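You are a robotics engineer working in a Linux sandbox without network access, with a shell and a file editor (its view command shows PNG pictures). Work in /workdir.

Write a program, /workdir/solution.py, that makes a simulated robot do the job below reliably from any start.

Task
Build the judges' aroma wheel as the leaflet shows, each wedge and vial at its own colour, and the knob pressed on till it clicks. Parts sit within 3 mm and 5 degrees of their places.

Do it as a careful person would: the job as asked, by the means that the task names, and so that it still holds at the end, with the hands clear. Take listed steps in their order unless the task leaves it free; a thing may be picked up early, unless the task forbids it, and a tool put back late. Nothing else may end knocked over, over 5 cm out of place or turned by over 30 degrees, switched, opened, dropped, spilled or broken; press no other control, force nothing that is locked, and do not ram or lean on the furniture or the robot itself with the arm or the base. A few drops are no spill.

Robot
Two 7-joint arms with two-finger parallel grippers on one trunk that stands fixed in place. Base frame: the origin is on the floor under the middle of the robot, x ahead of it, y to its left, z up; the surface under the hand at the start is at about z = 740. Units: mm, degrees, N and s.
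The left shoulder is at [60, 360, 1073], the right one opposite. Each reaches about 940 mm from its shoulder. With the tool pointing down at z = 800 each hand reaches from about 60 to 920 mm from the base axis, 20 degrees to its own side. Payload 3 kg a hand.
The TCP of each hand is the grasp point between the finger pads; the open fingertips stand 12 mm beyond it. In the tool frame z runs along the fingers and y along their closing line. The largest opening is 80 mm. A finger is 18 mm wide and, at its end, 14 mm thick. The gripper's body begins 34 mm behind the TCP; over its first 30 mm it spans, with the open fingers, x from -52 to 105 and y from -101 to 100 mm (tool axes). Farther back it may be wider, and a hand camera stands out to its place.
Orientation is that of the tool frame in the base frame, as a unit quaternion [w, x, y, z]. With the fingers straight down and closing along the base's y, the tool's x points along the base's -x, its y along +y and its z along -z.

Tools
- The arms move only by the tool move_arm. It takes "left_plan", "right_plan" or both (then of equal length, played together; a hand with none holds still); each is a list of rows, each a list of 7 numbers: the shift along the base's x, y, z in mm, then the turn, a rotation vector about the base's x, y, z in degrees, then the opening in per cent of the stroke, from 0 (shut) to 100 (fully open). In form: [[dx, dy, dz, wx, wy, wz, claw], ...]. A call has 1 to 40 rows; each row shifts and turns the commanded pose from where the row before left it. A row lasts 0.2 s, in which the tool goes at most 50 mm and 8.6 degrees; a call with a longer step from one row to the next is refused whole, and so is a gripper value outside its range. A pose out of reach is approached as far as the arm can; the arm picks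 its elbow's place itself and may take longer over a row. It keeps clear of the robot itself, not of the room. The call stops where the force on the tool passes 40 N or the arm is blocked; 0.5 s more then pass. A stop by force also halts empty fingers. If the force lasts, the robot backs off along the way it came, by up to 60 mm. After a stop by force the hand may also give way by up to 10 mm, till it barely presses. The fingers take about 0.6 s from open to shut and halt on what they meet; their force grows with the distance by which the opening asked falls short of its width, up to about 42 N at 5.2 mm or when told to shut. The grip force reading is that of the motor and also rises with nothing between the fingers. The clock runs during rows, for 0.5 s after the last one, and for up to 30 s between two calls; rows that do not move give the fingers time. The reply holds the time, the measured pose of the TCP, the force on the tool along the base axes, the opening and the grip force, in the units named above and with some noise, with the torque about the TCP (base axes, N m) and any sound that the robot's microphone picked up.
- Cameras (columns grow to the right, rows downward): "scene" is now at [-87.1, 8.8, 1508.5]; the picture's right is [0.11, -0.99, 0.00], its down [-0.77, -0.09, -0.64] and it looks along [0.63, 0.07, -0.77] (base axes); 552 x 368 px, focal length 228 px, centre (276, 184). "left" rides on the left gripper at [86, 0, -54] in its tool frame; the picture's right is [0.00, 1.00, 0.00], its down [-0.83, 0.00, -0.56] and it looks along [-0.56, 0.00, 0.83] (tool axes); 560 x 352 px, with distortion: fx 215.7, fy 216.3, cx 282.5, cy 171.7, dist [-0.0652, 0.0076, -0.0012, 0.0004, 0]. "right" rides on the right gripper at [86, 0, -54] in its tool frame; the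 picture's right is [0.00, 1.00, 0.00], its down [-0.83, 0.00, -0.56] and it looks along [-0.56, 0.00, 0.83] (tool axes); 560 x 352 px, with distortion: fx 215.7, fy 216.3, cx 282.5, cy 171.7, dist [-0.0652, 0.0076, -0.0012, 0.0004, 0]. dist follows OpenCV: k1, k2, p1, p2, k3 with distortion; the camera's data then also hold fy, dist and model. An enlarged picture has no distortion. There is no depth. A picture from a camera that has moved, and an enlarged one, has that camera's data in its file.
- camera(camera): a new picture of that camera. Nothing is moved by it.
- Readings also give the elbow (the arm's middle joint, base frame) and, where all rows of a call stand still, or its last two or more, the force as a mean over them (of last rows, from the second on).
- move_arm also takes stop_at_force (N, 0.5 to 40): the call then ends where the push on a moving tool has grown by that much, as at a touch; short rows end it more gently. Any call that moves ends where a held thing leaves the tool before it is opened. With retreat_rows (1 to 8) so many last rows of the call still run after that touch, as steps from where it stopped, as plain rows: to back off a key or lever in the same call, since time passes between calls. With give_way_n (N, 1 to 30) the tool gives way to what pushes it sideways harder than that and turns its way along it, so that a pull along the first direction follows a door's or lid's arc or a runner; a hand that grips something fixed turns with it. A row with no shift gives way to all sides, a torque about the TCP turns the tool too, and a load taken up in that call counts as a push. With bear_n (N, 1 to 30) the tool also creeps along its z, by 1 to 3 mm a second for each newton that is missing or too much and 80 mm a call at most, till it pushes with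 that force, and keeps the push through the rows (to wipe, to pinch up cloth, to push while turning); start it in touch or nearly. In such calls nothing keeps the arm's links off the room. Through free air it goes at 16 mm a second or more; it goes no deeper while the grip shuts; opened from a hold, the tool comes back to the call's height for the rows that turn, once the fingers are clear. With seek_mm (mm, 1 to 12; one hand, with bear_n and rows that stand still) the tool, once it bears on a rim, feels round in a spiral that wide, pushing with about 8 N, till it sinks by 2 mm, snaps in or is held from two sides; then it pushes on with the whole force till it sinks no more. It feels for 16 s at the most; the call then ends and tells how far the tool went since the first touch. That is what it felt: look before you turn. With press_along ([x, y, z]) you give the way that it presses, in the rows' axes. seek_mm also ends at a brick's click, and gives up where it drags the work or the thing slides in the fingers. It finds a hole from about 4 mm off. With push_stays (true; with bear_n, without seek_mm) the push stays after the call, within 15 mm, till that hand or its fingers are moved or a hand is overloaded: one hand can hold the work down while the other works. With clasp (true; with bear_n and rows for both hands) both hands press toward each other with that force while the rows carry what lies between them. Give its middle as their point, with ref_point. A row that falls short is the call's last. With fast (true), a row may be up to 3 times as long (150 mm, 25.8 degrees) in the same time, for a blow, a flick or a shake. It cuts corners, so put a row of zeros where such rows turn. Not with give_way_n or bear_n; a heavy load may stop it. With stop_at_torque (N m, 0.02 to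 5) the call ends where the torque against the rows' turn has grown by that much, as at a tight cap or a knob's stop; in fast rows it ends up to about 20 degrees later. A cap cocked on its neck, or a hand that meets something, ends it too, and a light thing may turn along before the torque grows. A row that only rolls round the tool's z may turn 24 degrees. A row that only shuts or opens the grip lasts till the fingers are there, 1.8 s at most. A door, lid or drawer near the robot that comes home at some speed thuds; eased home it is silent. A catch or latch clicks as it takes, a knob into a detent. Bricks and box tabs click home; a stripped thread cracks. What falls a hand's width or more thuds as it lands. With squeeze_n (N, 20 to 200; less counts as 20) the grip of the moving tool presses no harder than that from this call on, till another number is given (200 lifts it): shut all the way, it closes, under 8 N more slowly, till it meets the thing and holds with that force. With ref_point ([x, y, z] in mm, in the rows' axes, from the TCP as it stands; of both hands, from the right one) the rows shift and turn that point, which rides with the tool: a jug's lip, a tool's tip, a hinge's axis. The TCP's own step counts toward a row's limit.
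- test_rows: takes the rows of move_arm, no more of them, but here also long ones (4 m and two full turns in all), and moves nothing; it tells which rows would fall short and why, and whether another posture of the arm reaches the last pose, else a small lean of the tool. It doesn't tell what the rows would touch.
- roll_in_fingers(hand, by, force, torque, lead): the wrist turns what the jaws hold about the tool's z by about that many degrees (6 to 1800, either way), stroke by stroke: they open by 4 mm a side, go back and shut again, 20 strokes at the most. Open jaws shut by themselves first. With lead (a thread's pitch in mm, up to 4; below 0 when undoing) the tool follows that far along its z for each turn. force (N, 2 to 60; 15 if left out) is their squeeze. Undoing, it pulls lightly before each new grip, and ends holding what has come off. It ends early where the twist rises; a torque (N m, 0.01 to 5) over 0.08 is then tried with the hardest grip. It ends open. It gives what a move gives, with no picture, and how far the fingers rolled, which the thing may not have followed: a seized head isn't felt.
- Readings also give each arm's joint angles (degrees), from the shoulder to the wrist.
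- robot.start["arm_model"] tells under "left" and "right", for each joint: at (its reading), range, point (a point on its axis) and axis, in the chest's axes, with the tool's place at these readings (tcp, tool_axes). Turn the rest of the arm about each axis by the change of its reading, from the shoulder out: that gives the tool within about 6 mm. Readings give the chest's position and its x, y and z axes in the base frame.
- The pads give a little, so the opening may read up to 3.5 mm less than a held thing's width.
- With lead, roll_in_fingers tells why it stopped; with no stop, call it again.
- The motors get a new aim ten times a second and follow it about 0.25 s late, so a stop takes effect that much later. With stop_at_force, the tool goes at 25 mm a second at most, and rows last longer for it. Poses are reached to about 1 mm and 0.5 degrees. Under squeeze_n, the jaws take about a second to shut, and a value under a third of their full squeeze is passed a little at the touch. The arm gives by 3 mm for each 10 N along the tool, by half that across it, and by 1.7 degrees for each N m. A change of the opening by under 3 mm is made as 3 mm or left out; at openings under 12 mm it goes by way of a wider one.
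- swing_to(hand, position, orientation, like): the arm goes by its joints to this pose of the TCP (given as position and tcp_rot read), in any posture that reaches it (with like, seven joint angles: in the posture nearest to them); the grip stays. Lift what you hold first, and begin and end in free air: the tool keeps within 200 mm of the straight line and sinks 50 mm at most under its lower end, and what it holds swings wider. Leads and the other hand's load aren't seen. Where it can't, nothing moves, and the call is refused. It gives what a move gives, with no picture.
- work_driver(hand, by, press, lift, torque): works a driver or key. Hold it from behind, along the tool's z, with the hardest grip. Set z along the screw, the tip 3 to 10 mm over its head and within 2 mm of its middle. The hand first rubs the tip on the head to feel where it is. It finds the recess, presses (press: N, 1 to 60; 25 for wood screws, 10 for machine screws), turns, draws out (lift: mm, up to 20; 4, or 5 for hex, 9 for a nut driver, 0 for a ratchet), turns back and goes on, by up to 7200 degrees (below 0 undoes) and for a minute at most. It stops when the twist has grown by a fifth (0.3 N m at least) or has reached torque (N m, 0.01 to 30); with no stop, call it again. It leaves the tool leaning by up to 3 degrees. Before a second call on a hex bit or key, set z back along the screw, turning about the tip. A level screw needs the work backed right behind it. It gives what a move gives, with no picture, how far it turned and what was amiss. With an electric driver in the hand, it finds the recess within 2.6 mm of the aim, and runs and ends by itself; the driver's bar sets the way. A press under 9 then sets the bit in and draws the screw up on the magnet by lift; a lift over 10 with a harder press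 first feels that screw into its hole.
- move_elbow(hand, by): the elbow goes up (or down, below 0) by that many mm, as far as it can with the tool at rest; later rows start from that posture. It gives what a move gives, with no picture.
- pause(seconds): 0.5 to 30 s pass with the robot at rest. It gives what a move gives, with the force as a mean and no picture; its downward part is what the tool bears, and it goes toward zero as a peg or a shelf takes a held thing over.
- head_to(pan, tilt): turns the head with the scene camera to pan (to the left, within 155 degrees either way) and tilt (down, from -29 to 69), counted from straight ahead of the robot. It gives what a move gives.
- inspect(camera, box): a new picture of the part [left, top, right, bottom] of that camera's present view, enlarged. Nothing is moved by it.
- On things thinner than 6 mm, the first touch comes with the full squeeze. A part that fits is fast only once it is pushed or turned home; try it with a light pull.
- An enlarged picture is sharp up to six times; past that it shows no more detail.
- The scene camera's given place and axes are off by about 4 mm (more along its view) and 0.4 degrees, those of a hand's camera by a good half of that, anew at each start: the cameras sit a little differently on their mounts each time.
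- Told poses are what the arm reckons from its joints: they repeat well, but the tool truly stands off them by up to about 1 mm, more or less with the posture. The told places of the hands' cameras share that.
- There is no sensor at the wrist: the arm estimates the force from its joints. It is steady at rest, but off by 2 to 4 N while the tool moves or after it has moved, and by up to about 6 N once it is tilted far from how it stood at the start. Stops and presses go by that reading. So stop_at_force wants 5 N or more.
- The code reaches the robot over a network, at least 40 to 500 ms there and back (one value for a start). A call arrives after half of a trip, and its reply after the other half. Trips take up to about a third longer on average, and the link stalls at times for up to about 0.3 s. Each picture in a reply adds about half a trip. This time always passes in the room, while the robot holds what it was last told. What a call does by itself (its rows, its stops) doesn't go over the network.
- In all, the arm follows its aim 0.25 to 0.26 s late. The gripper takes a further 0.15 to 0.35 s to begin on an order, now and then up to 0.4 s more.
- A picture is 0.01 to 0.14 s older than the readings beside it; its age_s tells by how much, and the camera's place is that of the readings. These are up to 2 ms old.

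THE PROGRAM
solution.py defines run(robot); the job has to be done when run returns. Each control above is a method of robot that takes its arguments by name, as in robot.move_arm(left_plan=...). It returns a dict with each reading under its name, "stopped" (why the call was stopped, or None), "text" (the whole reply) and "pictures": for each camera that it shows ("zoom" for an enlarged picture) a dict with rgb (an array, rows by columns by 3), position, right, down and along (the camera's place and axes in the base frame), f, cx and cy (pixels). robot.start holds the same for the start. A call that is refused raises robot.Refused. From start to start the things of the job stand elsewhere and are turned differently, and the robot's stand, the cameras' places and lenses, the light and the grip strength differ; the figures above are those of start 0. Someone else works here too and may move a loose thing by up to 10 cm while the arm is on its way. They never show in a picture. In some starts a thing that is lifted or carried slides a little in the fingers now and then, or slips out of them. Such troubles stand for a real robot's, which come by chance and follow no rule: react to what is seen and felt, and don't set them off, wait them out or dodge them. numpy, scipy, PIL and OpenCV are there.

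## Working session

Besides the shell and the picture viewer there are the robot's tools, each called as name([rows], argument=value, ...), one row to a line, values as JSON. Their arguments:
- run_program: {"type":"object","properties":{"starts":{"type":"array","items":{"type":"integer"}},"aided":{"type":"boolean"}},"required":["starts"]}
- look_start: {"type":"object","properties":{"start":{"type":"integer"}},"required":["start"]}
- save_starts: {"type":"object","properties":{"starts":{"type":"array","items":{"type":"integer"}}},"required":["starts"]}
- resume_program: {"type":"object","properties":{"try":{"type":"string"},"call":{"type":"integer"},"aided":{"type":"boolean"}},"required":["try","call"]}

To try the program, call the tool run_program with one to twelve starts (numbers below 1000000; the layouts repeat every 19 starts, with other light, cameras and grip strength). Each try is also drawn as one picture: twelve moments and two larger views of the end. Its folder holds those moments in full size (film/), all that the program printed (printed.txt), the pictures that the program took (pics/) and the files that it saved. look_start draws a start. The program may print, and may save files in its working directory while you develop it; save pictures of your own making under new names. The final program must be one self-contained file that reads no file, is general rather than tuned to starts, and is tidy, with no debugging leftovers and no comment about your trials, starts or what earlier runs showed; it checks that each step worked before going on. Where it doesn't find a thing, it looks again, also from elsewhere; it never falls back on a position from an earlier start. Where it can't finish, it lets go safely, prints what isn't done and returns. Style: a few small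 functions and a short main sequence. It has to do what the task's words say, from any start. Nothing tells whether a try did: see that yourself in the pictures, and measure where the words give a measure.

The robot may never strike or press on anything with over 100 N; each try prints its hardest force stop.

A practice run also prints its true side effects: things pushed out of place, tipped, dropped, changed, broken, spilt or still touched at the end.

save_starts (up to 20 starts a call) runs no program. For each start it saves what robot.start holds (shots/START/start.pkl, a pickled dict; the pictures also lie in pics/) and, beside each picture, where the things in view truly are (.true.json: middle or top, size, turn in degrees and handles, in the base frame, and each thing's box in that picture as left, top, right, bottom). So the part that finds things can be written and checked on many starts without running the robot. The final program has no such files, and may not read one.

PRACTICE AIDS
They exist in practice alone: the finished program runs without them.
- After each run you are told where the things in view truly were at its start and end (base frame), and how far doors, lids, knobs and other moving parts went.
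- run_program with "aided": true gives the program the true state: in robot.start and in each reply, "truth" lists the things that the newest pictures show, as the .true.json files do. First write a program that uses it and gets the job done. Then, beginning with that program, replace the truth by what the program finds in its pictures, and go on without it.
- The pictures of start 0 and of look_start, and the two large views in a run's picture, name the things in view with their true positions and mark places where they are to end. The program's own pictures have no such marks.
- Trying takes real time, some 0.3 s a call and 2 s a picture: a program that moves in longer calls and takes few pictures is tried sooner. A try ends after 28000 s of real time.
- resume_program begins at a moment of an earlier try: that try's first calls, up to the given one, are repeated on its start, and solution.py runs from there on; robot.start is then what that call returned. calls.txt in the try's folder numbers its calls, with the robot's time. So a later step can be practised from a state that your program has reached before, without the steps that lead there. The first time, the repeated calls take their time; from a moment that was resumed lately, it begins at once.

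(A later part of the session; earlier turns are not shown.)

```bash
cd /workdir && cat src/c_find.py src/d_arm.py
```

```text
# ---------------------------------------------------------------- finding things

UPRIGHT = np.eye(4)
RESTS = {    # the ways a thing can rest on the table, the turns to try for each, and how likely it is
    "wedge": [(UPRIGHT, range(0, 360, 12), 1)],
    "hub": [(UPRIGHT, [0], 1)],
    "knob": [(frame((0, 0, 13.4), pitch=88.3), range(0, 360, 15), 1), (UPRIGHT, [0], 1)],
    "vial": [(UPRIGHT, [0], 1), (frame((0, 0, 10.8), pitch=89.7), range(0, 360, 15), 0.7)],
    "rack": [(UPRIGHT, range(0, 180, 5), 1)],
}
ON_TABLE = (20, 20, 0.5, 0.1, 0.1, 15)    # how far a fit may shift and turn a resting thing
ANY_WAY = (3, 3, 3, 3, 3, 3)
FAIR, SURE = 0.24, 0.5                    # scores of a match


def placed(world, *without):
    return [(shape_of(name), T) for name, T in world.items() if name not in without]


def in_rack(name, T, world):
    if kind(name) != "vial" or T[2, 2] < 0.9 or "rack" not in world:
        return False
    return (abs(carry(np.linalg.inv(world["rack"]), T[:3, 3])[:2]) < (120, 18)).all()


def overlaps(name, T, world):
    """Whether the thing would stand where another one is."""
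    core = carry(T, shape_of(name).core)
    return any(np.isfinite(shape.entry(where, core, core * 0 + [0, 0, 1], inset=1)).mean() > 0.3
               for shape, where in placed(world, name))


def match(view, name, T, others, reach, spread=ON_TABLE):
    """Fit the thing near the given pose. Returns the score and the pose."""
    T = slide(view, name, T, reach, others)[1]
    T, found = refine(view, shape_of(name), T, spread, others, reach=2.5)
    return found * slide(view, name, T, 0, others)[0], T


def search(view, name, world):
    """The best pose for the thing anywhere in this picture, and its score."""
    shape, others, best = shape_of(name), placed(world, name), (0.0, None)
    reach = 0.45 * shape.radius
    for rest, turns, odds in RESTS[kind(name)]:
        middle = carry(rest, shape.middle)
        spots = [at * [1, 1, 0] + [0, 0, TABLE] for at in blobs(view, name, TABLE + middle[2], others)]
        for spot in [at for at in spots if (abs(at - world["base"][:3, 3]) < (400, 700, 99)).all()][:4]:
            if best[0] > odds * SURE:
                break
            poses = [frame(spot, turn) @ moved(rest, -middle * [1, 1, 0]) for turn in turns]
            trials = sorted((slide(view, name, T, reach, count=60) for T in poses), key=lambda t: -t[0])
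            for _, T in trials[:4]:
                T = slide(view, name, T, reach, others)[1]
                score, T = match(view, name, moved(T, (0, 0, 5 * in_rack(name, T, world))), others, 8)
                if odds * score > best[0] and not overlaps(name, T, world):
                    best = odds * score, T
    return best


def find_base(view):
    """The base is where the five colours lie round a centre, inside and on the rim."""
    tints = [cv2.GaussianBlur(view.tint(c), (0, 0), 1) for c in COLOURS]
    centres = block(np.arange(300, 950, 5), np.arange(-500, 500, 5), (TABLE,))
    best = -1.0, None
    for turn in range(0, 360, 6):
        marks = [carry(frame(yaw=turn + 72 * k), [[64, 0, FLOOR], [102, 37, 20], [102, -37, 20]]) for k in range(5)]
        score = np.prod([view.read(t, centres[:, None] + m) @ [0.6, 0.2, 0.2] for t, m in zip(tints, marks)], axis=0)
        if score.max() > best[0]:
            best = score.max(), frame(centres[score.argmax()], turn)
    return best[1]


def find_leaflet(view, base):
    """The leaflet leans behind the base and faces the robot."""
    trials = [slide(view, "leaflet", frame(base[:3, 3] + [x, y, 0], turn), 60)
              for x in (170, 290) for y in (-120, 0, 120) for turn in range(-18, 19, 4)]
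    fits = [match(view, "leaflet", T, (), 15) for _, T in sorted(trials, key=lambda t: -t[0])[:4]]
    return max(fits, key=lambda f: f[0])[1]


# ---------------------------------------------------------------- the arms

DOWN = frame(pitch=180)
WIDE, NEAR, FINGERS = [0, 0, 560, 352], [80, 50, 480, 300], [150, 200, 410, 350]    # parts of a hand's picture


def raised(T, by):
    return moved(T, (0, 0, by))


def apart(A, B):
    """Distance and angle between two poses."""
    return np.linalg.norm((A - B)[:3, 3]), np.degrees(Rotation.from_matrix(A[:3, :3] @ B[:3, :3].T).magnitude())


class Arm:
    def __init__(self, robot, side):
        self.robot, self.side, self.sign = robot, side, 1 if side == "left" else -1
        self.shoulder = np.array([60, 360 * self.sign, 1073])
        self.home = frame((400, 600 * self.sign, 1080), pitch=-20) @ DOWN
        self.asked, self.camera = 80, None
        self.read(robot.start)

    def read(self, reply):
        w, *xyz = reply[self.side + "_tcp_rot"]
        self.pose = frame(reply[self.side + "_position"])
        self.pose[:3, :3] = Rotation.from_quat([*xyz, w]).as_matrix()
        self.opening = reply[self.side + "_opening"]
        return reply

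    def strain(self, poses):
        """How awkward each pose is for the arm; inf where it is out of reach."""
        x, y, z = np.einsum("...i,...ij->j...", self.shoulder - poses[..., :3, 3], poses[..., :3, :3])
        across, along = np.hypot(x, y) - 88, z + 207
        span = np.hypot(across, along)
        roll = abs(wrap(np.degrees(np.arctan2(y, x)) + 45 * self.sign))
        bend = 78 + np.degrees(np.arctan2(along, across) - np.arccos(np.clip((47520 + span ** 2) / (786 * span), -1, 1)))
        lean = np.degrees(np.arccos(np.clip(-poses[..., 2, 2], -1, 1)))
        cost = (lean / 25) ** 2 + (roll / 125) ** 4 + np.maximum(span - 660, 280 - span).clip(0) / 15
        return np.where((span > 240) & (span < 708) & (roll < 150) & (bend > 4) & (lean < 56), cost, np.inf)

    def between(self, start, goal, step):
        """Poses from start to goal, turning the way that the wrist allows."""
        ends = np.array([[*T[:3, 3], *Rotation.from_matrix((T @ DOWN)[:3, :3]).as_euler("ZYX", degrees=True)]
                         for T in (start, goal)])
        middle = heading((ends[:, :3] - self.shoulder).T) - 45 * self.sign
        ends[:, 3] = middle + wrap(ends[:, 3] - middle)
        way = ends[1] - ends[0]
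        n = int(max(np.linalg.norm(way[:3]) / step, 1.05 * np.linalg.norm(way[3:]) / 8.2)) + 1
        return [frame(p[:3], *p[3:]) @ DOWN for p in np.linspace(*ends, n + 1)]

    def rows(self, poses):
        poses = np.array(poses)
        turns = Rotation.from_matrix(poses[1:, :3, :3] @ poses[:-1, :3, :3].transpose(0, 2, 1)).as_rotvec(degrees=True)
        return np.c_[np.diff(poses[:, :3, 3], axis=0), turns, np.full(len(turns), self.asked / 0.8)].tolist()

    def path(self, goals, step):
        return [T for a, b in zip([self.pose, *goals], goals) for T in self.between(a, b, step)]

    def can(self, *goals):
        poses = [self.pose]
        for goal in goals:
            poses += self.between(poses[-1], goal, 2000)[::-6][::-1]
        try:
            return "short" not in self.robot.test_rows(**{self.side + "_plan": self.rows(poses)})["text"]
        except self.robot.Refused:
            return False

    def move(self, *goals, step=45, **options):
        """Go through the goals. Returns whether the arm got there without a stop."""
        rows = self.rows(self.path(goals, step) + [goals[-1]])
        for k in range(0, len(rows), 40):
            reply = self.read(self.robot.move_arm(**{self.side + "_plan": rows[k:k + 40]}, **options))
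            note("  move", self.side, len(rows), options, self.pose[:3, 3], reply)  #D
            if reply["stopped"]:
                return False
        return True

    def stay(self, rows, **options):
        reply = self.read(self.robot.move_arm(**{self.side + "_plan": self.rows([self.pose] * (rows + 1))}, **options))
        note("  stay", self.side, self.asked, options, self.pose[:3, 3], self.opening, reply)  #D
        return reply

    def grip(self, opening):
        self.asked = opening
        self.stay(2)

    def look(self, box):
        picture = self.robot.inspect(camera=self.side, box=box)["pictures"]["zoom"]
        return View(picture, self.pose @ self.camera, [(hand_shape(round(self.opening)), self.pose)])

    def calibrate(self):
        """Measure how the camera sits on the hand by the open finger pads. Returns whether they were seen."""
        view = View(self.robot.inspect(camera=self.side, box=FINGERS)["pictures"]["zoom"])
        fits = [refine(view, OPEN_PADS, raised(self.pose, z), (2, 2, 2.5, 0.3, 0.3, 0.3), reach=3, pivot=view.pose)
                for z in (0, -4, 4)]
        seen, found = max(fits, key=lambda f: f[1])
        self.camera = np.linalg.inv(seen) @ view.pose
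        note("camera", self.side, self.camera[:3, 3], found)  #D
        return found > 0.75
```

```bash
cd /workdir && cat src/e_plan.py src/f_job.py
```

```text
# ---------------------------------------------------------------- planning

GRIPS = {    # height of the grip on the part, its width there, and how deep the part goes into its seat
    "wedge": (26, 34, 7), "hub": (21, 28, 35), "knob": (50, 30, 15), "vial": (55, 22, 20)}
SPINS, TIPS = np.arange(0, 360, 10), np.arange(-130, 131, 10)
GRASPS = np.array([[frame(yaw=spin, pitch=tip) @ DOWN for tip in TIPS] for spin in SPINS])
SLACK, HOVER = 14, 85    # how much wider than a part the fingers open; height of a look before a grasp
CELL, CORNER = 2.0, np.array([-200, -1100])


def relief(world, margin):
    """A height map of the table and its things, all grown by the margin."""
    heights = np.full((800, 1100), TABLE + 2, np.float32)
    for name, T in world.items():
        grown = max(margin, 25) if name == "leaflet" else margin
        extent = (carry(T, shape_of(name).points)[:, :2] - CORNER) / CELL
        low, high = (np.clip(e, 0, heights.shape).astype(int) for e in (extent.min(0) - grown, extent.max(0) + grown))
        cells = np.mgrid[low[0]:high[0], low[1]:high[1]].reshape(2, -1)
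        starts = np.c_[(cells.T + 0.5) * CELL + CORNER, np.full(cells.shape[1], 1200)]
        top = 1200 - shape_of(name).entry(T, starts, starts * 0 + [0, 0, -1], inset=-grown)
        heights[tuple(cells)] = np.maximum(heights[tuple(cells)], top)
    return heights


def headroom(heights, points, poses):
    """For each pose, how far the points stay above the height map."""
    x, y, z = (poses[:, :3, :3] @ points.T + poses[:, :3, 3:]).transpose(1, 0, 2)
    i, j = (((v - c) / CELL).astype(int).clip(0, n - 1) for v, c, n in zip((x, y), CORNER, heights.shape))
    return (z - heights[i, j]).min(1)


def grasps(name, T):
    """Tool poses that take the part across its round neck, by spin about its axis and tip about the closing line."""
    poses = T @ frame((0, 0, GRIPS[kind(name)][0])) @ GRASPS
    poses[..., 2, 3] = poses[..., 2, 3].clip(TABLE + 17.5)
    return poses


def grasp_costs(arms, maps, name, T):
    """The cost of each grasp of the part at pose T, for each arm."""
    poses = grasps(name, T)
    hovers = poses + raised(np.eye(4), HOVER) - np.eye(4)
    costs = np.array([np.maximum(arm.strain(poses), arm.strain(hovers)) for arm in arms])
    costs[:, abs(poses[..., 2, 1]) > 0.15] = np.inf
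    some = np.isfinite(costs).any(0)
    hand = hand_shape(GRIPS[kind(name)][1] + SLACK).points
    for heights, penalty in maps:
        costs[:, some] += np.where(headroom(heights, hand, poses[some]) < 0, penalty, 0)
    return costs


def stopovers(world, heights, name, room):
    """Poses on free spots of the table in which the part can be set down to be taken anew."""
    T, base = world[name], world["base"][:3, 3]
    spots = block(base[0] + np.arange(-270, 100, 60), base[1] + np.arange(-480, 481, 60), (TABLE,))
    disc = np.vstack([arc(r, 5) for r in np.arange(0, room, 15)])
    spots = spots[headroom(heights, disc, np.array([frame(s) for s in spots])) > 0]
    spots = spots[np.argsort(np.linalg.norm(spots - (T[:3, 3] + base - [200, 0, 0]) / 2, axis=1))[:16:2]]
    rests = [frame(yaw=turn) for turn in range(0, 360, 60)] if kind(name) == "wedge" else [UPRIGHT]
    if T[2, 2] < 0.7:
        rests += [frame(yaw=turn) @ rest @ frame((0, 0, -30)) for turn in range(0, 360, 60)
                  for rest, _, _ in RESTS[kind(name)] if rest[2, 2] < 0.7]
    return [moved(rest, spot) for spot in spots for rest in rests]


Move = collections.namedtuple("Move", "arm pick stop spin final")


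def plan(arms, world, name, seat, luck=None):
    """The first move of the cheapest way to the seat (with none, to a free spot), by up to two stopovers."""
    others = {other: T for other, T in world.items() if other != name}
    maps = [(relief(others, margin), penalty) for margin, penalty in ((3.5, np.inf), (10, 2), (22, 1))]
    stops = stopovers(world, maps[1][0], name, 130) if seat is None else [*stopovers(world, maps[1][0], name, 85), seat]
    if not stops:
        return None
    here = grasp_costs(arms, maps, name, world[name])
    here += [np.einsum("...ij,ij", grasps(name, world[name])[..., :3, :3], arm.pose[:3, :3]) / -8 for arm in arms]
    here += 0 if luck is None else luck.uniform(0, 3, here.shape)
    costs = np.array([grasp_costs(arms, maps, name, T) for T in stops])
    spins = costs.argmin(2) if kind(name) != "wedge" else None
    if spins is not None:
        costs = costs.min(2, keepdims=True)
    onward = np.zeros(len(stops))
    if seat is not None:
        costs[-1][..., abs(TIPS) > 30] = np.inf
        links = np.array([(costs + c).min((1, 2, 3)) for c in costs]) + 4
        onward = (links + np.r_[links[-1, :-1], 0]).min(1)
        onward[-1] = 0
    total = here + costs + onward[:, None, None, None]
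    if np.isinf(total.min()):
        return None
    stop, a, spin, tip = np.unravel_index(total.argmin(), total.shape)
    turn = frame(yaw=0 if spins is None else SPINS[spins[stop, a, tip]] - SPINS[spin])
    note("plan", name, arms[a].side, "cost", total.min(), "tip", TIPS[tip], "to", stops[stop][:3, 3], stops[stop][2, 2])  #D
    return Move(arms[a], grasps(name, world[name])[spin, tip], stops[stop], turn, stops[stop] is seat)


def route(arm, world, start, goal, load=None):
    """Up, across and down from start to goal, clear of the things with the hand and its load."""
    points = hand_shape(80).points if load is None else np.vstack([hand_shape(40).points, load])
    poses = np.array(arm.between(start, goal, 10))
    lack = -headroom(np.maximum(relief(world, 12), TABLE + 72), points, poses)
    level = (poses[:, 2, 3] + lack)[lack > 0].max(initial=0)
    return [raised(T, level - T[2, 3]) for T in (start, goal) if T[2, 3] < level]


# ---------------------------------------------------------------- the table as the robot knows it

WEDGES = [colour + " wedge" for colour in COLOURS]
VIALS = [colour + " vial" for colour in ("brown", "green", "yellow", "red", "purple")]
STEPS = [*WEDGES, "hub", "knob", *VIALS]    # in the leaflet's order


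class Stuck(Exception):
    """The job can't go on."""


class Bench:
    def __init__(self, robot):
        self.robot, self.arms = robot, [Arm(robot, "right"), Arm(robot, "left")]
        self.world, self.seated = {}, []
        self.luck = np.random.default_rng(0)

    def seat(self, name):
        if kind(name) == "wedge":
            return self.world["base"] @ frame(yaw=72 * WEDGES.index(name)) @ frame((SOCKET_AT + 0.4, 0, FLOOR))
        if kind(name) == "vial":
            return self.world[name.replace("vial", "wedge")] @ frame((0, 0, 9))
        return self.world["base"] @ frame((0, 0, FLOOR + PLATE + (20 if name == "knob" else 0)))

    def park(self, *arms):
        for arm in arms:
            if apart(arm.pose, arm.home)[0] > 20:
                arm.move(*route(arm, self.world, arm.pose, arm.home), arm.home)

    def travel(self, arm, goal, load=None):
        self.park(*(other for other in self.arms if other is not arm))
        return arm.move(*route(arm, self.world, arm.pose, goal, load), goal)

    def fit_base(self, view, near, reach):
        """Find the base near a pose; what is seated on it goes along. Returns whether it was found."""
        old = self.world.get("base", near)
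        for turn in (0, -4, 4, -8, 8):
            start = near @ frame(yaw=turn)
            others = placed(self.world, "base", *self.seated)
            start = slide(view, "base", start, reach, others)[1] if reach > 15 else start
            others += [(shape_of(name), start @ np.linalg.inv(old) @ self.world[name]) for name in self.seated]
            T, found = refine(view, SHAPES["base"], slide(view, "base", start, 9, others)[1], ON_TABLE, others)
            note("base", turn, found, err("base", T))  #D
            if found > 0.75:
                self.world.update({name: T @ np.linalg.inv(old) @ self.world[name] for name in self.seated}, base=T)
                return True
        return False

    def scene_tile(self, whole, point):
        size = np.array(whole.rgb.shape[1::-1])
        half = size * whole.f / 1400
        middle = whole.project(point)[0].clip(half, size - half)
        box = np.r_[middle - half, middle + half].round().astype(int).tolist()
        return View(self.robot.inspect(camera="scene", box=box)["pictures"]["zoom"])

    def survey(self):
        """With both arms aside, find everything in the head camera's pictures."""
        self.park(*self.arms)
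        for pan, tilt in ((0, 50), (-15, 45), (15, 55)):
            self.robot.head_to(pan=pan, tilt=tilt)
            whole = View(self.robot.camera(camera="scene")["pictures"]["scene"])
            base = find_base(whole)
            middle = self.scene_tile(whole, base[:3, 3] + [120, 0, 60])
            if self.fit_base(middle, base, 9):
                break
        else:
            raise Stuck("the base is not to be seen")
        self.world = {name: self.world[name] for name in ("base", *self.seated)}
        self.world["leaflet"] = find_leaflet(middle, self.world["base"])
        self.find([self.scene_tile(whole, base[:3, 3] + [-100, y, 0]) for y in (-340, 300)])

    def find(self, views):
        """Search the pictures for the things whose place is not known."""
        for name in (*WEDGES, "rack", *VIALS, "hub", "knob"):
            if name not in self.world:
                score, T = max((search(view, name, self.world) for view in views), key=lambda s: s[0])
                note("find", name, score, err(name, T))  #D
                if score > FAIR:
                    self.world[name] = T

    def hunt(self, name):
        """Look for a lost thing with the head camera, then from above with the hands' cameras."""
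        self.survey()
        for x, y in itertools.product((420, 620), (-150, -420, 150, 420)):
            if name in self.world:
                return
            arm = self.arms[int(y > 0)]
            self.travel(arm, frame((x, y, 960)) @ DOWN)
            self.find([arm.look(WIDE)])
        if name not in self.world:
            raise Stuck(f"the {name} is not to be found")

    def hiding(self, name):
        """What may hide parts of a thing: the others, and the base up to its rim."""
        return [*placed(self.world, name), (SHAPES["base"], raised(self.world["base"], 7.5))]

    def on_base(self, T):
        return np.linalg.norm((T - self.world["base"])[:2, 3]) < 115

    def update(self, view, wanted):
        """Bring the places of the things near a hand's camera up to date."""
        snap("update", self, view, wanted)  #D
        if self.on_base(self.world[wanted]):
            self.fit_base(view, self.world["base"], 9)
        for name, T in list(self.world.items()):
            shape, others = shape_of(name), self.hiding(name)
            points = shape.outline(T, view.eye, [*others, *view.blind])[0]
            clear = view.shows(points).sum() / len(shape.outline(T, view.eye)[0]) > 0.6
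            if name == wanted:
                fits = [search(view, name, self.world), match(view, name, T, others, 20)]
                if self.on_base(T):
                    fits += [match(view, name, near, others, 0, ANY_WAY) for near in (T, self.seat(name))]
                score, T = max(fits, key=lambda f: f[0])
                note("update", name, np.array([f[0] for f in fits]) * 100, err(name, T))  #D
                del self.world[name]
            elif name in ("base", "leaflet", *self.seated) or not clear or view.scale(T[:3, 3]) < 0.6:
                continue
            else:
                score, T = match(view, name, T, others, 15)
                score, T = (score, T) if score > FAIR else search(view, name, self.world)
                note("   near", name, score, err(name, T))  #D
            if score > FAIR:
                self.world[name] = T

    def sits(self, name):
        """Whether the part was last seen in its place."""
        off = np.linalg.inv(self.seat(name)) @ self.world.get(name, UPRIGHT)
        note("sits", name, twist_of(off)) if self.on_base(self.world.get(name, UPRIGHT)) else 0  #D
        turn = abs(heading(off[:, 0])) if kind(name) == "wedge" else 0
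        return np.linalg.norm(off[:3, 3]) < 2.7 and off[2, 2] > np.cos(np.radians(4)) and turn < 4


# ---------------------------------------------------------------- handling the parts

IN_HAND = (3, 0.4, 3, 1, 6, 5)    # how far a held part may shift and turn, in the tool frame


def choose(bench, name, seat, luck=None):
    """A move for the part which the robot itself finds in reach."""
    for _ in range(8):
        move = plan(bench.arms, bench.world, name, seat, luck)
        if move is None:
            return None
        place = move.stop @ move.spin @ np.linalg.inv(bench.world[name]) @ move.pick
        bench.park(*(arm for arm in bench.arms if arm is not move.arm))
        if move.arm.can(raised(move.pick, HOVER), move.pick, raised(move.pick, 110), raised(place, HOVER), place):
            return move
        note("out of reach")  #D
        luck = bench.luck


def pick(bench, move, name):
    """Take the part. Returns its pose in the tool frame, or None."""
    arm, width = move.arm, GRIPS[kind(name)][1]
    if bench.travel(arm, raised(move.pick, HOVER)) and arm.move(move.pick, step=10, stop_at_force=12):
        arm.grip(0)
        if abs(arm.opening - width + 1) < 3.5:
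            return np.linalg.inv(arm.pose) @ bench.world.pop(name)
    let_go(arm, width + SLACK)
    return None


def let_go(arm, opening):
    arm.grip(opening)
    arm.move(raised(arm.pose, HOVER), step=25)


def see_held(view, arm, name, held):
    """Where the part now sits in the fingers."""
    T, found = refine(view, shape_of(name), arm.pose @ held, IN_HAND, pivot=arm.pose)
    note("held", found, twist_of(np.linalg.inv(arm.pose) @ T @ np.linalg.inv(held)), err(name, T))  #D
    return np.linalg.inv(arm.pose) @ T


def aim(bench, view, name):
    """Measure the part's seat in a close picture. Returns whether it was seen."""
    if not any(bench.fit_base(view, bench.world["base"], reach) for reach in (9, 40)):
        return False
    if kind(name) == "vial":
        wedge = name.replace("vial", "wedge")
        bench.world[wedge], found = refine(view, SHAPES["wedge"], bench.world[wedge], (1.5, 1.5, 0.3, 0.1, 0.1, 1.5),
                                           bench.hiding(wedge), reach=2)
        note("socket", found, err(wedge, bench.world[wedge]))  #D
    return True


def place(bench, move, name, held):
    """Carry the held part to the move's end and set it down. Returns whether it got there."""
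    arm, (_, width, depth) = move.arm, GRIPS[kind(name)]
    goal = lambda: (bench.seat(name) if move.final else move.stop) @ move.spin @ np.linalg.inv(held)
    load = carry(held, shape_of(name).points)
    for attempt in range(4):
        bench.travel(arm, raised(goal(), depth + 45), load)
        if arm.opening < width - 6:
            break
        view = arm.look(NEAR)
        snap("place", bench, view, name, arm.pose, held, move.final)  #D
        held = see_held(view, arm, name, held)
        view.blind.append((shape_of(name), arm.pose @ held))
        if move.final and not aim(bench, view, name):
            continue
        if arm.move(raised(goal(), depth + 5), step=15, stop_at_force=10):
            arm.move(raised(goal(), -3), step=3, stop_at_force=6)
        note("gap", (arm.pose - goal())[:3, 3])  #D
        if move.final and name == "knob":
            for force in (10, 20, 30):
                arm.stay(6, bear_n=force)
                note("gap", (arm.pose - goal())[:3, 3])  #D
        if (arm.pose - goal())[2, 3] < 3:
            bench.world[name] = arm.pose @ held
            break
    let_go(arm, width + SLACK)
    return name in bench.world


def shift(bench, name, aside=False):
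    """Make one move with the part, toward its seat or else aside. Returns whether the part has arrived."""
    move, luck = None, None
    for _ in range(6):
        if name not in bench.world:
            bench.hunt(name)
        last, move = move, choose(bench, name, None if aside else bench.seat(name), luck)
        if move is None:
            raise Stuck(f"no way to take the {name}")
        distance, angle = apart(move.arm.pose, raised(move.pick, HOVER))
        if last and distance < 30 and angle < 45:
            break
        move.arm.asked = GRIPS[kind(name)][1] + SLACK
        bench.travel(move.arm, raised(move.pick, HOVER))
        bench.update(move.arm.look(WIDE), name)
        if not aside and bench.sits(name):
            return True
    else:
        return False
    held = pick(bench, move, name)
    if held is None or not place(bench, move, name, held):
        bench.world.pop(name, None)
        return False
    if move.final:
        bench.update(move.arm.look(NEAR), name)
    return aside or bench.sits(name)


def run(robot):
    bench = Bench(robot)
    try:
        bench.park(*bench.arms)
        for arm in bench.arms:
            arm.calibrate()
        bench.survey()
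        for name in STEPS:
            if not any(shift(bench, name) for _ in range(8)):
                raise Stuck(f"the {name} would not go into its place")
            bench.seated.append(name)
    except (Stuck, robot.Refused) as reason:
        print(f"Stopped: {reason}. Not done: {', '.join(name for name in STEPS if name not in bench.seated)}.")
    else:
        print("The aroma wheel is built.")
    bench.park(*bench.arms)
```

```bash
cd /workdir && cat src/z_debug.py build.py dev.py t8.py t11.py t2.py; ls runs
```

```text
import time as _time, pickle as _pickle
np.set_printoptions(precision=1, suppress=True, linewidth=250)
_T = {"t0": _time.time(), "sim": 0.0, "truth": {}, "n": 0, "pics": 0}
def true_pose(t):
    n=t['name']; c=np.array(t['centre'],float); y=t['yaw']
    if 'wedge' in n: return n, frame(c,y-90)@frame([7.1,0,-14.5])
    if 'rack' in n: return 'rack',frame([c[0],c[1],740],y)
    if 'vial' in n: return n.replace(' aroma',''),frame(c,y,-t['tilt'])@frame([0,0,-31])
    if 'hub' in n: return 'hub',frame(c,y,-t['tilt'])@frame([0,0,-10])
    if 'knob' in n: return 'knob',frame(c,y,-t['tilt'])@frame([0,0,-30])
    if 'base' in n: return 'base',frame([c[0],c[1],740],y-90)
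    return 'leaflet',frame([c[0],c[1],740],y+90)@frame([-96,0,0])
def twist_of(T): return np.r_[T[:3,3],Rotation.from_matrix(T[:3,:3]).as_rotvec(degrees=True)]
def err(name,T):
    if T is None: return 'none'
    s=f"at {T[:3,3].round(1)} up{T[2,2]:.2f} h{heading(T[:,0] if abs(T[2,2])>.7 else T[:,2]):.0f}"
    if name in _T['truth']:
        t=_T['truth'][name]; U=true_pose(t)[1]; m=[-7.1,0,14.5] if 'wedge' in name else [0,0,{'vial':31,'hub':10,'knob':30}.get(kind(name),0)]
        s+=f" ERR {(carry(T,m)-carry(U,m)).round(1)} tilt{t['tilt']}"+(f" yaw{wrap(heading(T[:,0])-heading(U[:,0])):.1f}" if kind(name) in ('wedge','base') else '')
    return s
def note(*a):
    out=[]
    for x in a:
        if isinstance(x,dict) and 'text' in x:
            s=a[1]; out.append(f"F{x[s+'_force']} "+' '.join(l[:150] for l in x['text'].split('\n') if not l.startswith(('left_','right_','left joints','right joints','chest','head','time'))))
        elif isinstance(x,(float,np.floating)): out.append(f"{x:.2f}")
        else: out.append(str(x))
    print(f"[{_T['n']} p{_T['pics']} {_T['sim']:.0f}s {_time.time()-_T['t0']:.0f}r]",*out,flush=True)
class _Proxy:
    def __init__(s,r): s._r=r
    def __getattr__(s,k):
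        f=getattr(s._r,k)
        if k in('start','Refused'): return f
        def g(**kw):
            _T['n']+=1; r=f(**kw); _T['sim']=r.get('time_s',_T['sim'])
            if r.get('pictures'):
                _T['pics']+=1
                for t in r.get('truth') or []: _T['truth'][true_pose(t)[0]]=t
            return r
        return g
_run=run
def run(robot):
    _T['t0']=_time.time(); _run(_Proxy(robot)); note('end')
def snap(tag,bench,view,*args):
    d=dict(tag=tag,n=_T['n'],world=dict(bench.world),seated=list(bench.seated),png=cv2.imencode('.png',view.rgb.astype(np.uint8))[1],f=view.f,c=view.centre,pose=view.pose,args=args,truth=dict(_T['truth']),
           hand=[(round(a.opening),a.pose) for a in bench.arms if view.blind and a.pose is view.blind[0][1]])
    with open('snaps.pkl','ab') as f: _pickle.dump(d,f)
import sys,glob
final='final' in sys.argv
s=''.join(open(f).read() for f in sorted(glob.glob('/workdir/src/[a-f]_*.py')))
if final: s=''.join(l for l in s.splitlines(True) if not l.rstrip().endswith('#D'))
else: s+=open('/workdir/src/z_debug.py').read()
open('/workdir/solution.py','w').write(s); compile(s,'s','exec'); print(len(s.splitlines()),'lines')
import sys,glob,pickle,time,json
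def note(*a): pass
def snap(*a): pass
for f in sorted(glob.glob('/workdir/src/[a-f]_*.py')): exec(compile(open(f).read(),f,'exec'),globals())
_dbg=open('/workdir/src/z_debug.py').read(); exec(_dbg[:_dbg.index('class _Proxy')],globals())
def snaps(run):
    with open(f'/workdir/runs/{run}/snaps.pkl','rb') as f:
        while True:
            try: d=pickle.load(f)
            except EOFError: return
            yield d
def restore(d):
    v=View(dict(rgb=cv2.imdecode(d['png'],1),f=d['f'],cx=d['c'][0]+.5,cy=d['c'][1]+.5),d['pose'],[(hand_shape(o),T) for o,T in d['hand']])
    b=Bench.__new__(Bench); b.world=dict(d['world']); b.seated=list(d['seated']); _T['truth']=d['truth']; _T['n']=d['n']
    return b,v
def truth(s):
    th={}
    for c in ['scene','left','right']:
        for t in json.load(open(f'/workdir/shots/{s}/pics/000_{c}.true.json'))['things']: th[t['name']]=t
    try: th.update(pickle.load(open(f'/workdir/data/s{s}.pkl','rb'))['truth'])
    except Exception: pass
    return dict(true_pose(t) for t in th.values())
def load(s): return pickle.load(open(f'/workdir/data/s{s}.pkl','rb'))
def overlay(view,things,sc=2,label='',others=()):
    im=cv2.resize(np.ascontiguousarray(view.rgb[...,::-1]).astype(np.uint8),None,fx=sc,fy=sc,interpolation=cv2.INTER_CUBIC)
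    for shape,T in things:
        p,_=shape.outline(T,view.eye,others)
        if len(p):
            for u,v in (view.project(p)+.5)*sc-.5:
                if abs(u)+abs(v)<1e4: cv2.circle(im,(int(round(u)),int(round(v))),1 if sc>=1.5 else 0,(255,255,0),-1)
    cv2.putText(im,label,(3,14),0,.5,(0,255,255)); return im
def sheet(ims,cols,out='/tmp/m.png'):
    H=max(i.shape[0] for i in ims);W=max(i.shape[1] for i in ims); o=[]
    for i in ims: c=np.zeros((H,W,3),np.uint8); c[:i.shape[0],:i.shape[1]]=i; o.append(c)
    while len(o)%cols:o.append(o[0]*0)
    cv2.imwrite(out,np.vstack([np.hstack(o[i:i+cols]) for i in range(0,len(o),cols)]))
np.set_printoptions(precision=2,suppress=True,linewidth=200)
from dev import *
import dev
class R: start=pickle.load(open('shots/0/start.pkl','rb'))
arms=[Arm(R,'right'),Arm(R,'left')]
def seat(w,n):
    if kind(n)=='wedge': return w['base']@frame(yaw=72*COLOURS.index(n.split()[0]))@frame((63.3,0,14))
    if kind(n)=='vial': return w[n.split()[0]+' wedge']@frame((0,0,9))
    return w['base']@frame((0,0,24 if n=='hub' else 44))
last=[]
dev.note=lambda *a: last.append(a)
rng=np.random.default_rng(int(sys.argv[1]))
for s in range(19):
    w=truth(s); t0=time.time()
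    w.setdefault('base',frame((710,50,740),180)); w.setdefault('leaflet',frame(w['base'][:3,3]+[200,-50,0]))
    if int(sys.argv[1]):
      for n in rng.choice([n for n in w if n not in('base','leaflet','rack')],3):
        for _ in range(20):
            a=rng.uniform(0,7); T=moved(w[n],(90*np.cos(a),90*np.sin(a),0))
            if headroom(relief({k:v for k,v in w.items() if k!=n},6),shape_of(n).points*[1,1,1],raised(T,4)[None])[0]>0: w[n]=T; break
    for a in arms: a.pose=a.home
    out=f'{s}'
    for n in [c+' wedge' for c in COLOURS]+['hub','knob']+[c+' vial' for c in ('brown','green','yellow','red','purple')]:
        out+=f' {n[0]}{kind(n)[0]}'
        for k in range(4):
            S=seat(w,n); m=plan(arms,w,n,S)
            if m is None: out+='NONE'; w[n]=S; break
            out+=f':{m.arm.side[0].upper()}{last[-1][4]:.0f}'+(f'/{last[-1][6]}' if last[-1][6] else ''); w[n]=last[-1][8] if 0 else m.place@np.linalg.inv(m.pick)@w[n]
            if m.final: w[n]=S; break
            if w[n][2,2]>.7: w[n]=frame((*w[n][:2,3],740),heading(w[n][:,0]))
    print(out,'%.0fs'%(time.time()-t0),flush=True)
from dev import *
ims=[]
for d in snaps(sys.argv[1]):
    if d['n'] in map(int,sys.argv[2:]):
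        b,v=restore(d); name=d['args'][0]
        if d['tag']=='update': b.update(v,name); th=placed(b.world)
        else:
            class A: pose=d['args'][1]
            held=see_held(v,A,name,d['args'][2]); v.blind.append((shape_of(name),A.pose@held)); aim(b,v,name); th=placed(b.world)+[v.blind[-1]]
        ims.append(overlay(v,th,1.5,str(d['n']),th+v.blind))
sheet(ims,2)
from dev import *
ims=[]
for s in ([int(a) for a in sys.argv[1:]] or [s for s in range(19) if s!=13]):
    d=load(s); tr=truth(s); t0=time.time()
    V={t:View(d[t]['pic']) for t in ('full','left','right','mid','over')}
    sb,B=find_base(V['full']); qb,B=match(V['mid'],'base',B,(),10)
    off=(B-tr['base'])[:3,3]; w={'base':B}
    ql,w['leaflet']=find_leaflet(V['mid'],B)
    out=f'{s} base {qb:.2f} leaf {ql:.2f}'+(f" {(w['leaflet']-tr['leaflet'])[:2,3]-off[:2]} {heading(w['leaflet'][:,0])-heading(tr['leaflet'][:,0]):.1f}" if 'leaflet' in tr else '')+' |'
    for n in [c+' wedge' for c in COLOURS]+['rack']+[c+' vial' for c in COLOURS]+['hub','knob']:
        r=sorted([search(V[t],n,w) for t in ('left','right')],key=lambda t:-t[0]); sc,T=r[0]
        if T is None: out+=f' {n} NONE!'; continue
        w[n]=T; sh=shape_of(n); e=np.linalg.norm(carry(T,sh.middle)-carry(tr[n],sh.middle)-off); ax=0 if kind(n) in('wedge','rack') else 2
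        a=np.degrees(np.arccos(np.clip(T[:3,ax]@tr[n][:3,ax],-1,1))); a=min(a,180-a) if n=='rack' else a
        out+=f' {n[0]}{kind(n)[0]}{sc*100:.0f}/{r[1][0]*100:.0f}'+(f'(BAD {e:.0f},{a:.0f})' if e>12 or a>8 else '')
    print(out,'%.0fs'%(time.time()-t0),flush=True)
    ims+=[overlay(V[t],placed(w),1.5,str(s),placed(w)) for t in ('right',)]
sheet(ims[:6],2)
002_start1
003_start1
004_start1
005_start0
006_start0
007_start0
007_start1
007_start2
007_start3
007_start4
007_start5
007_start6
007_start7
007_start8
007_start9
008_start10
008_start11
008_start12
008_start13
008_start14
008_start15
008_start16
008_start17
008_start18
009_start0
010_start0
011_start0
012_start0
```

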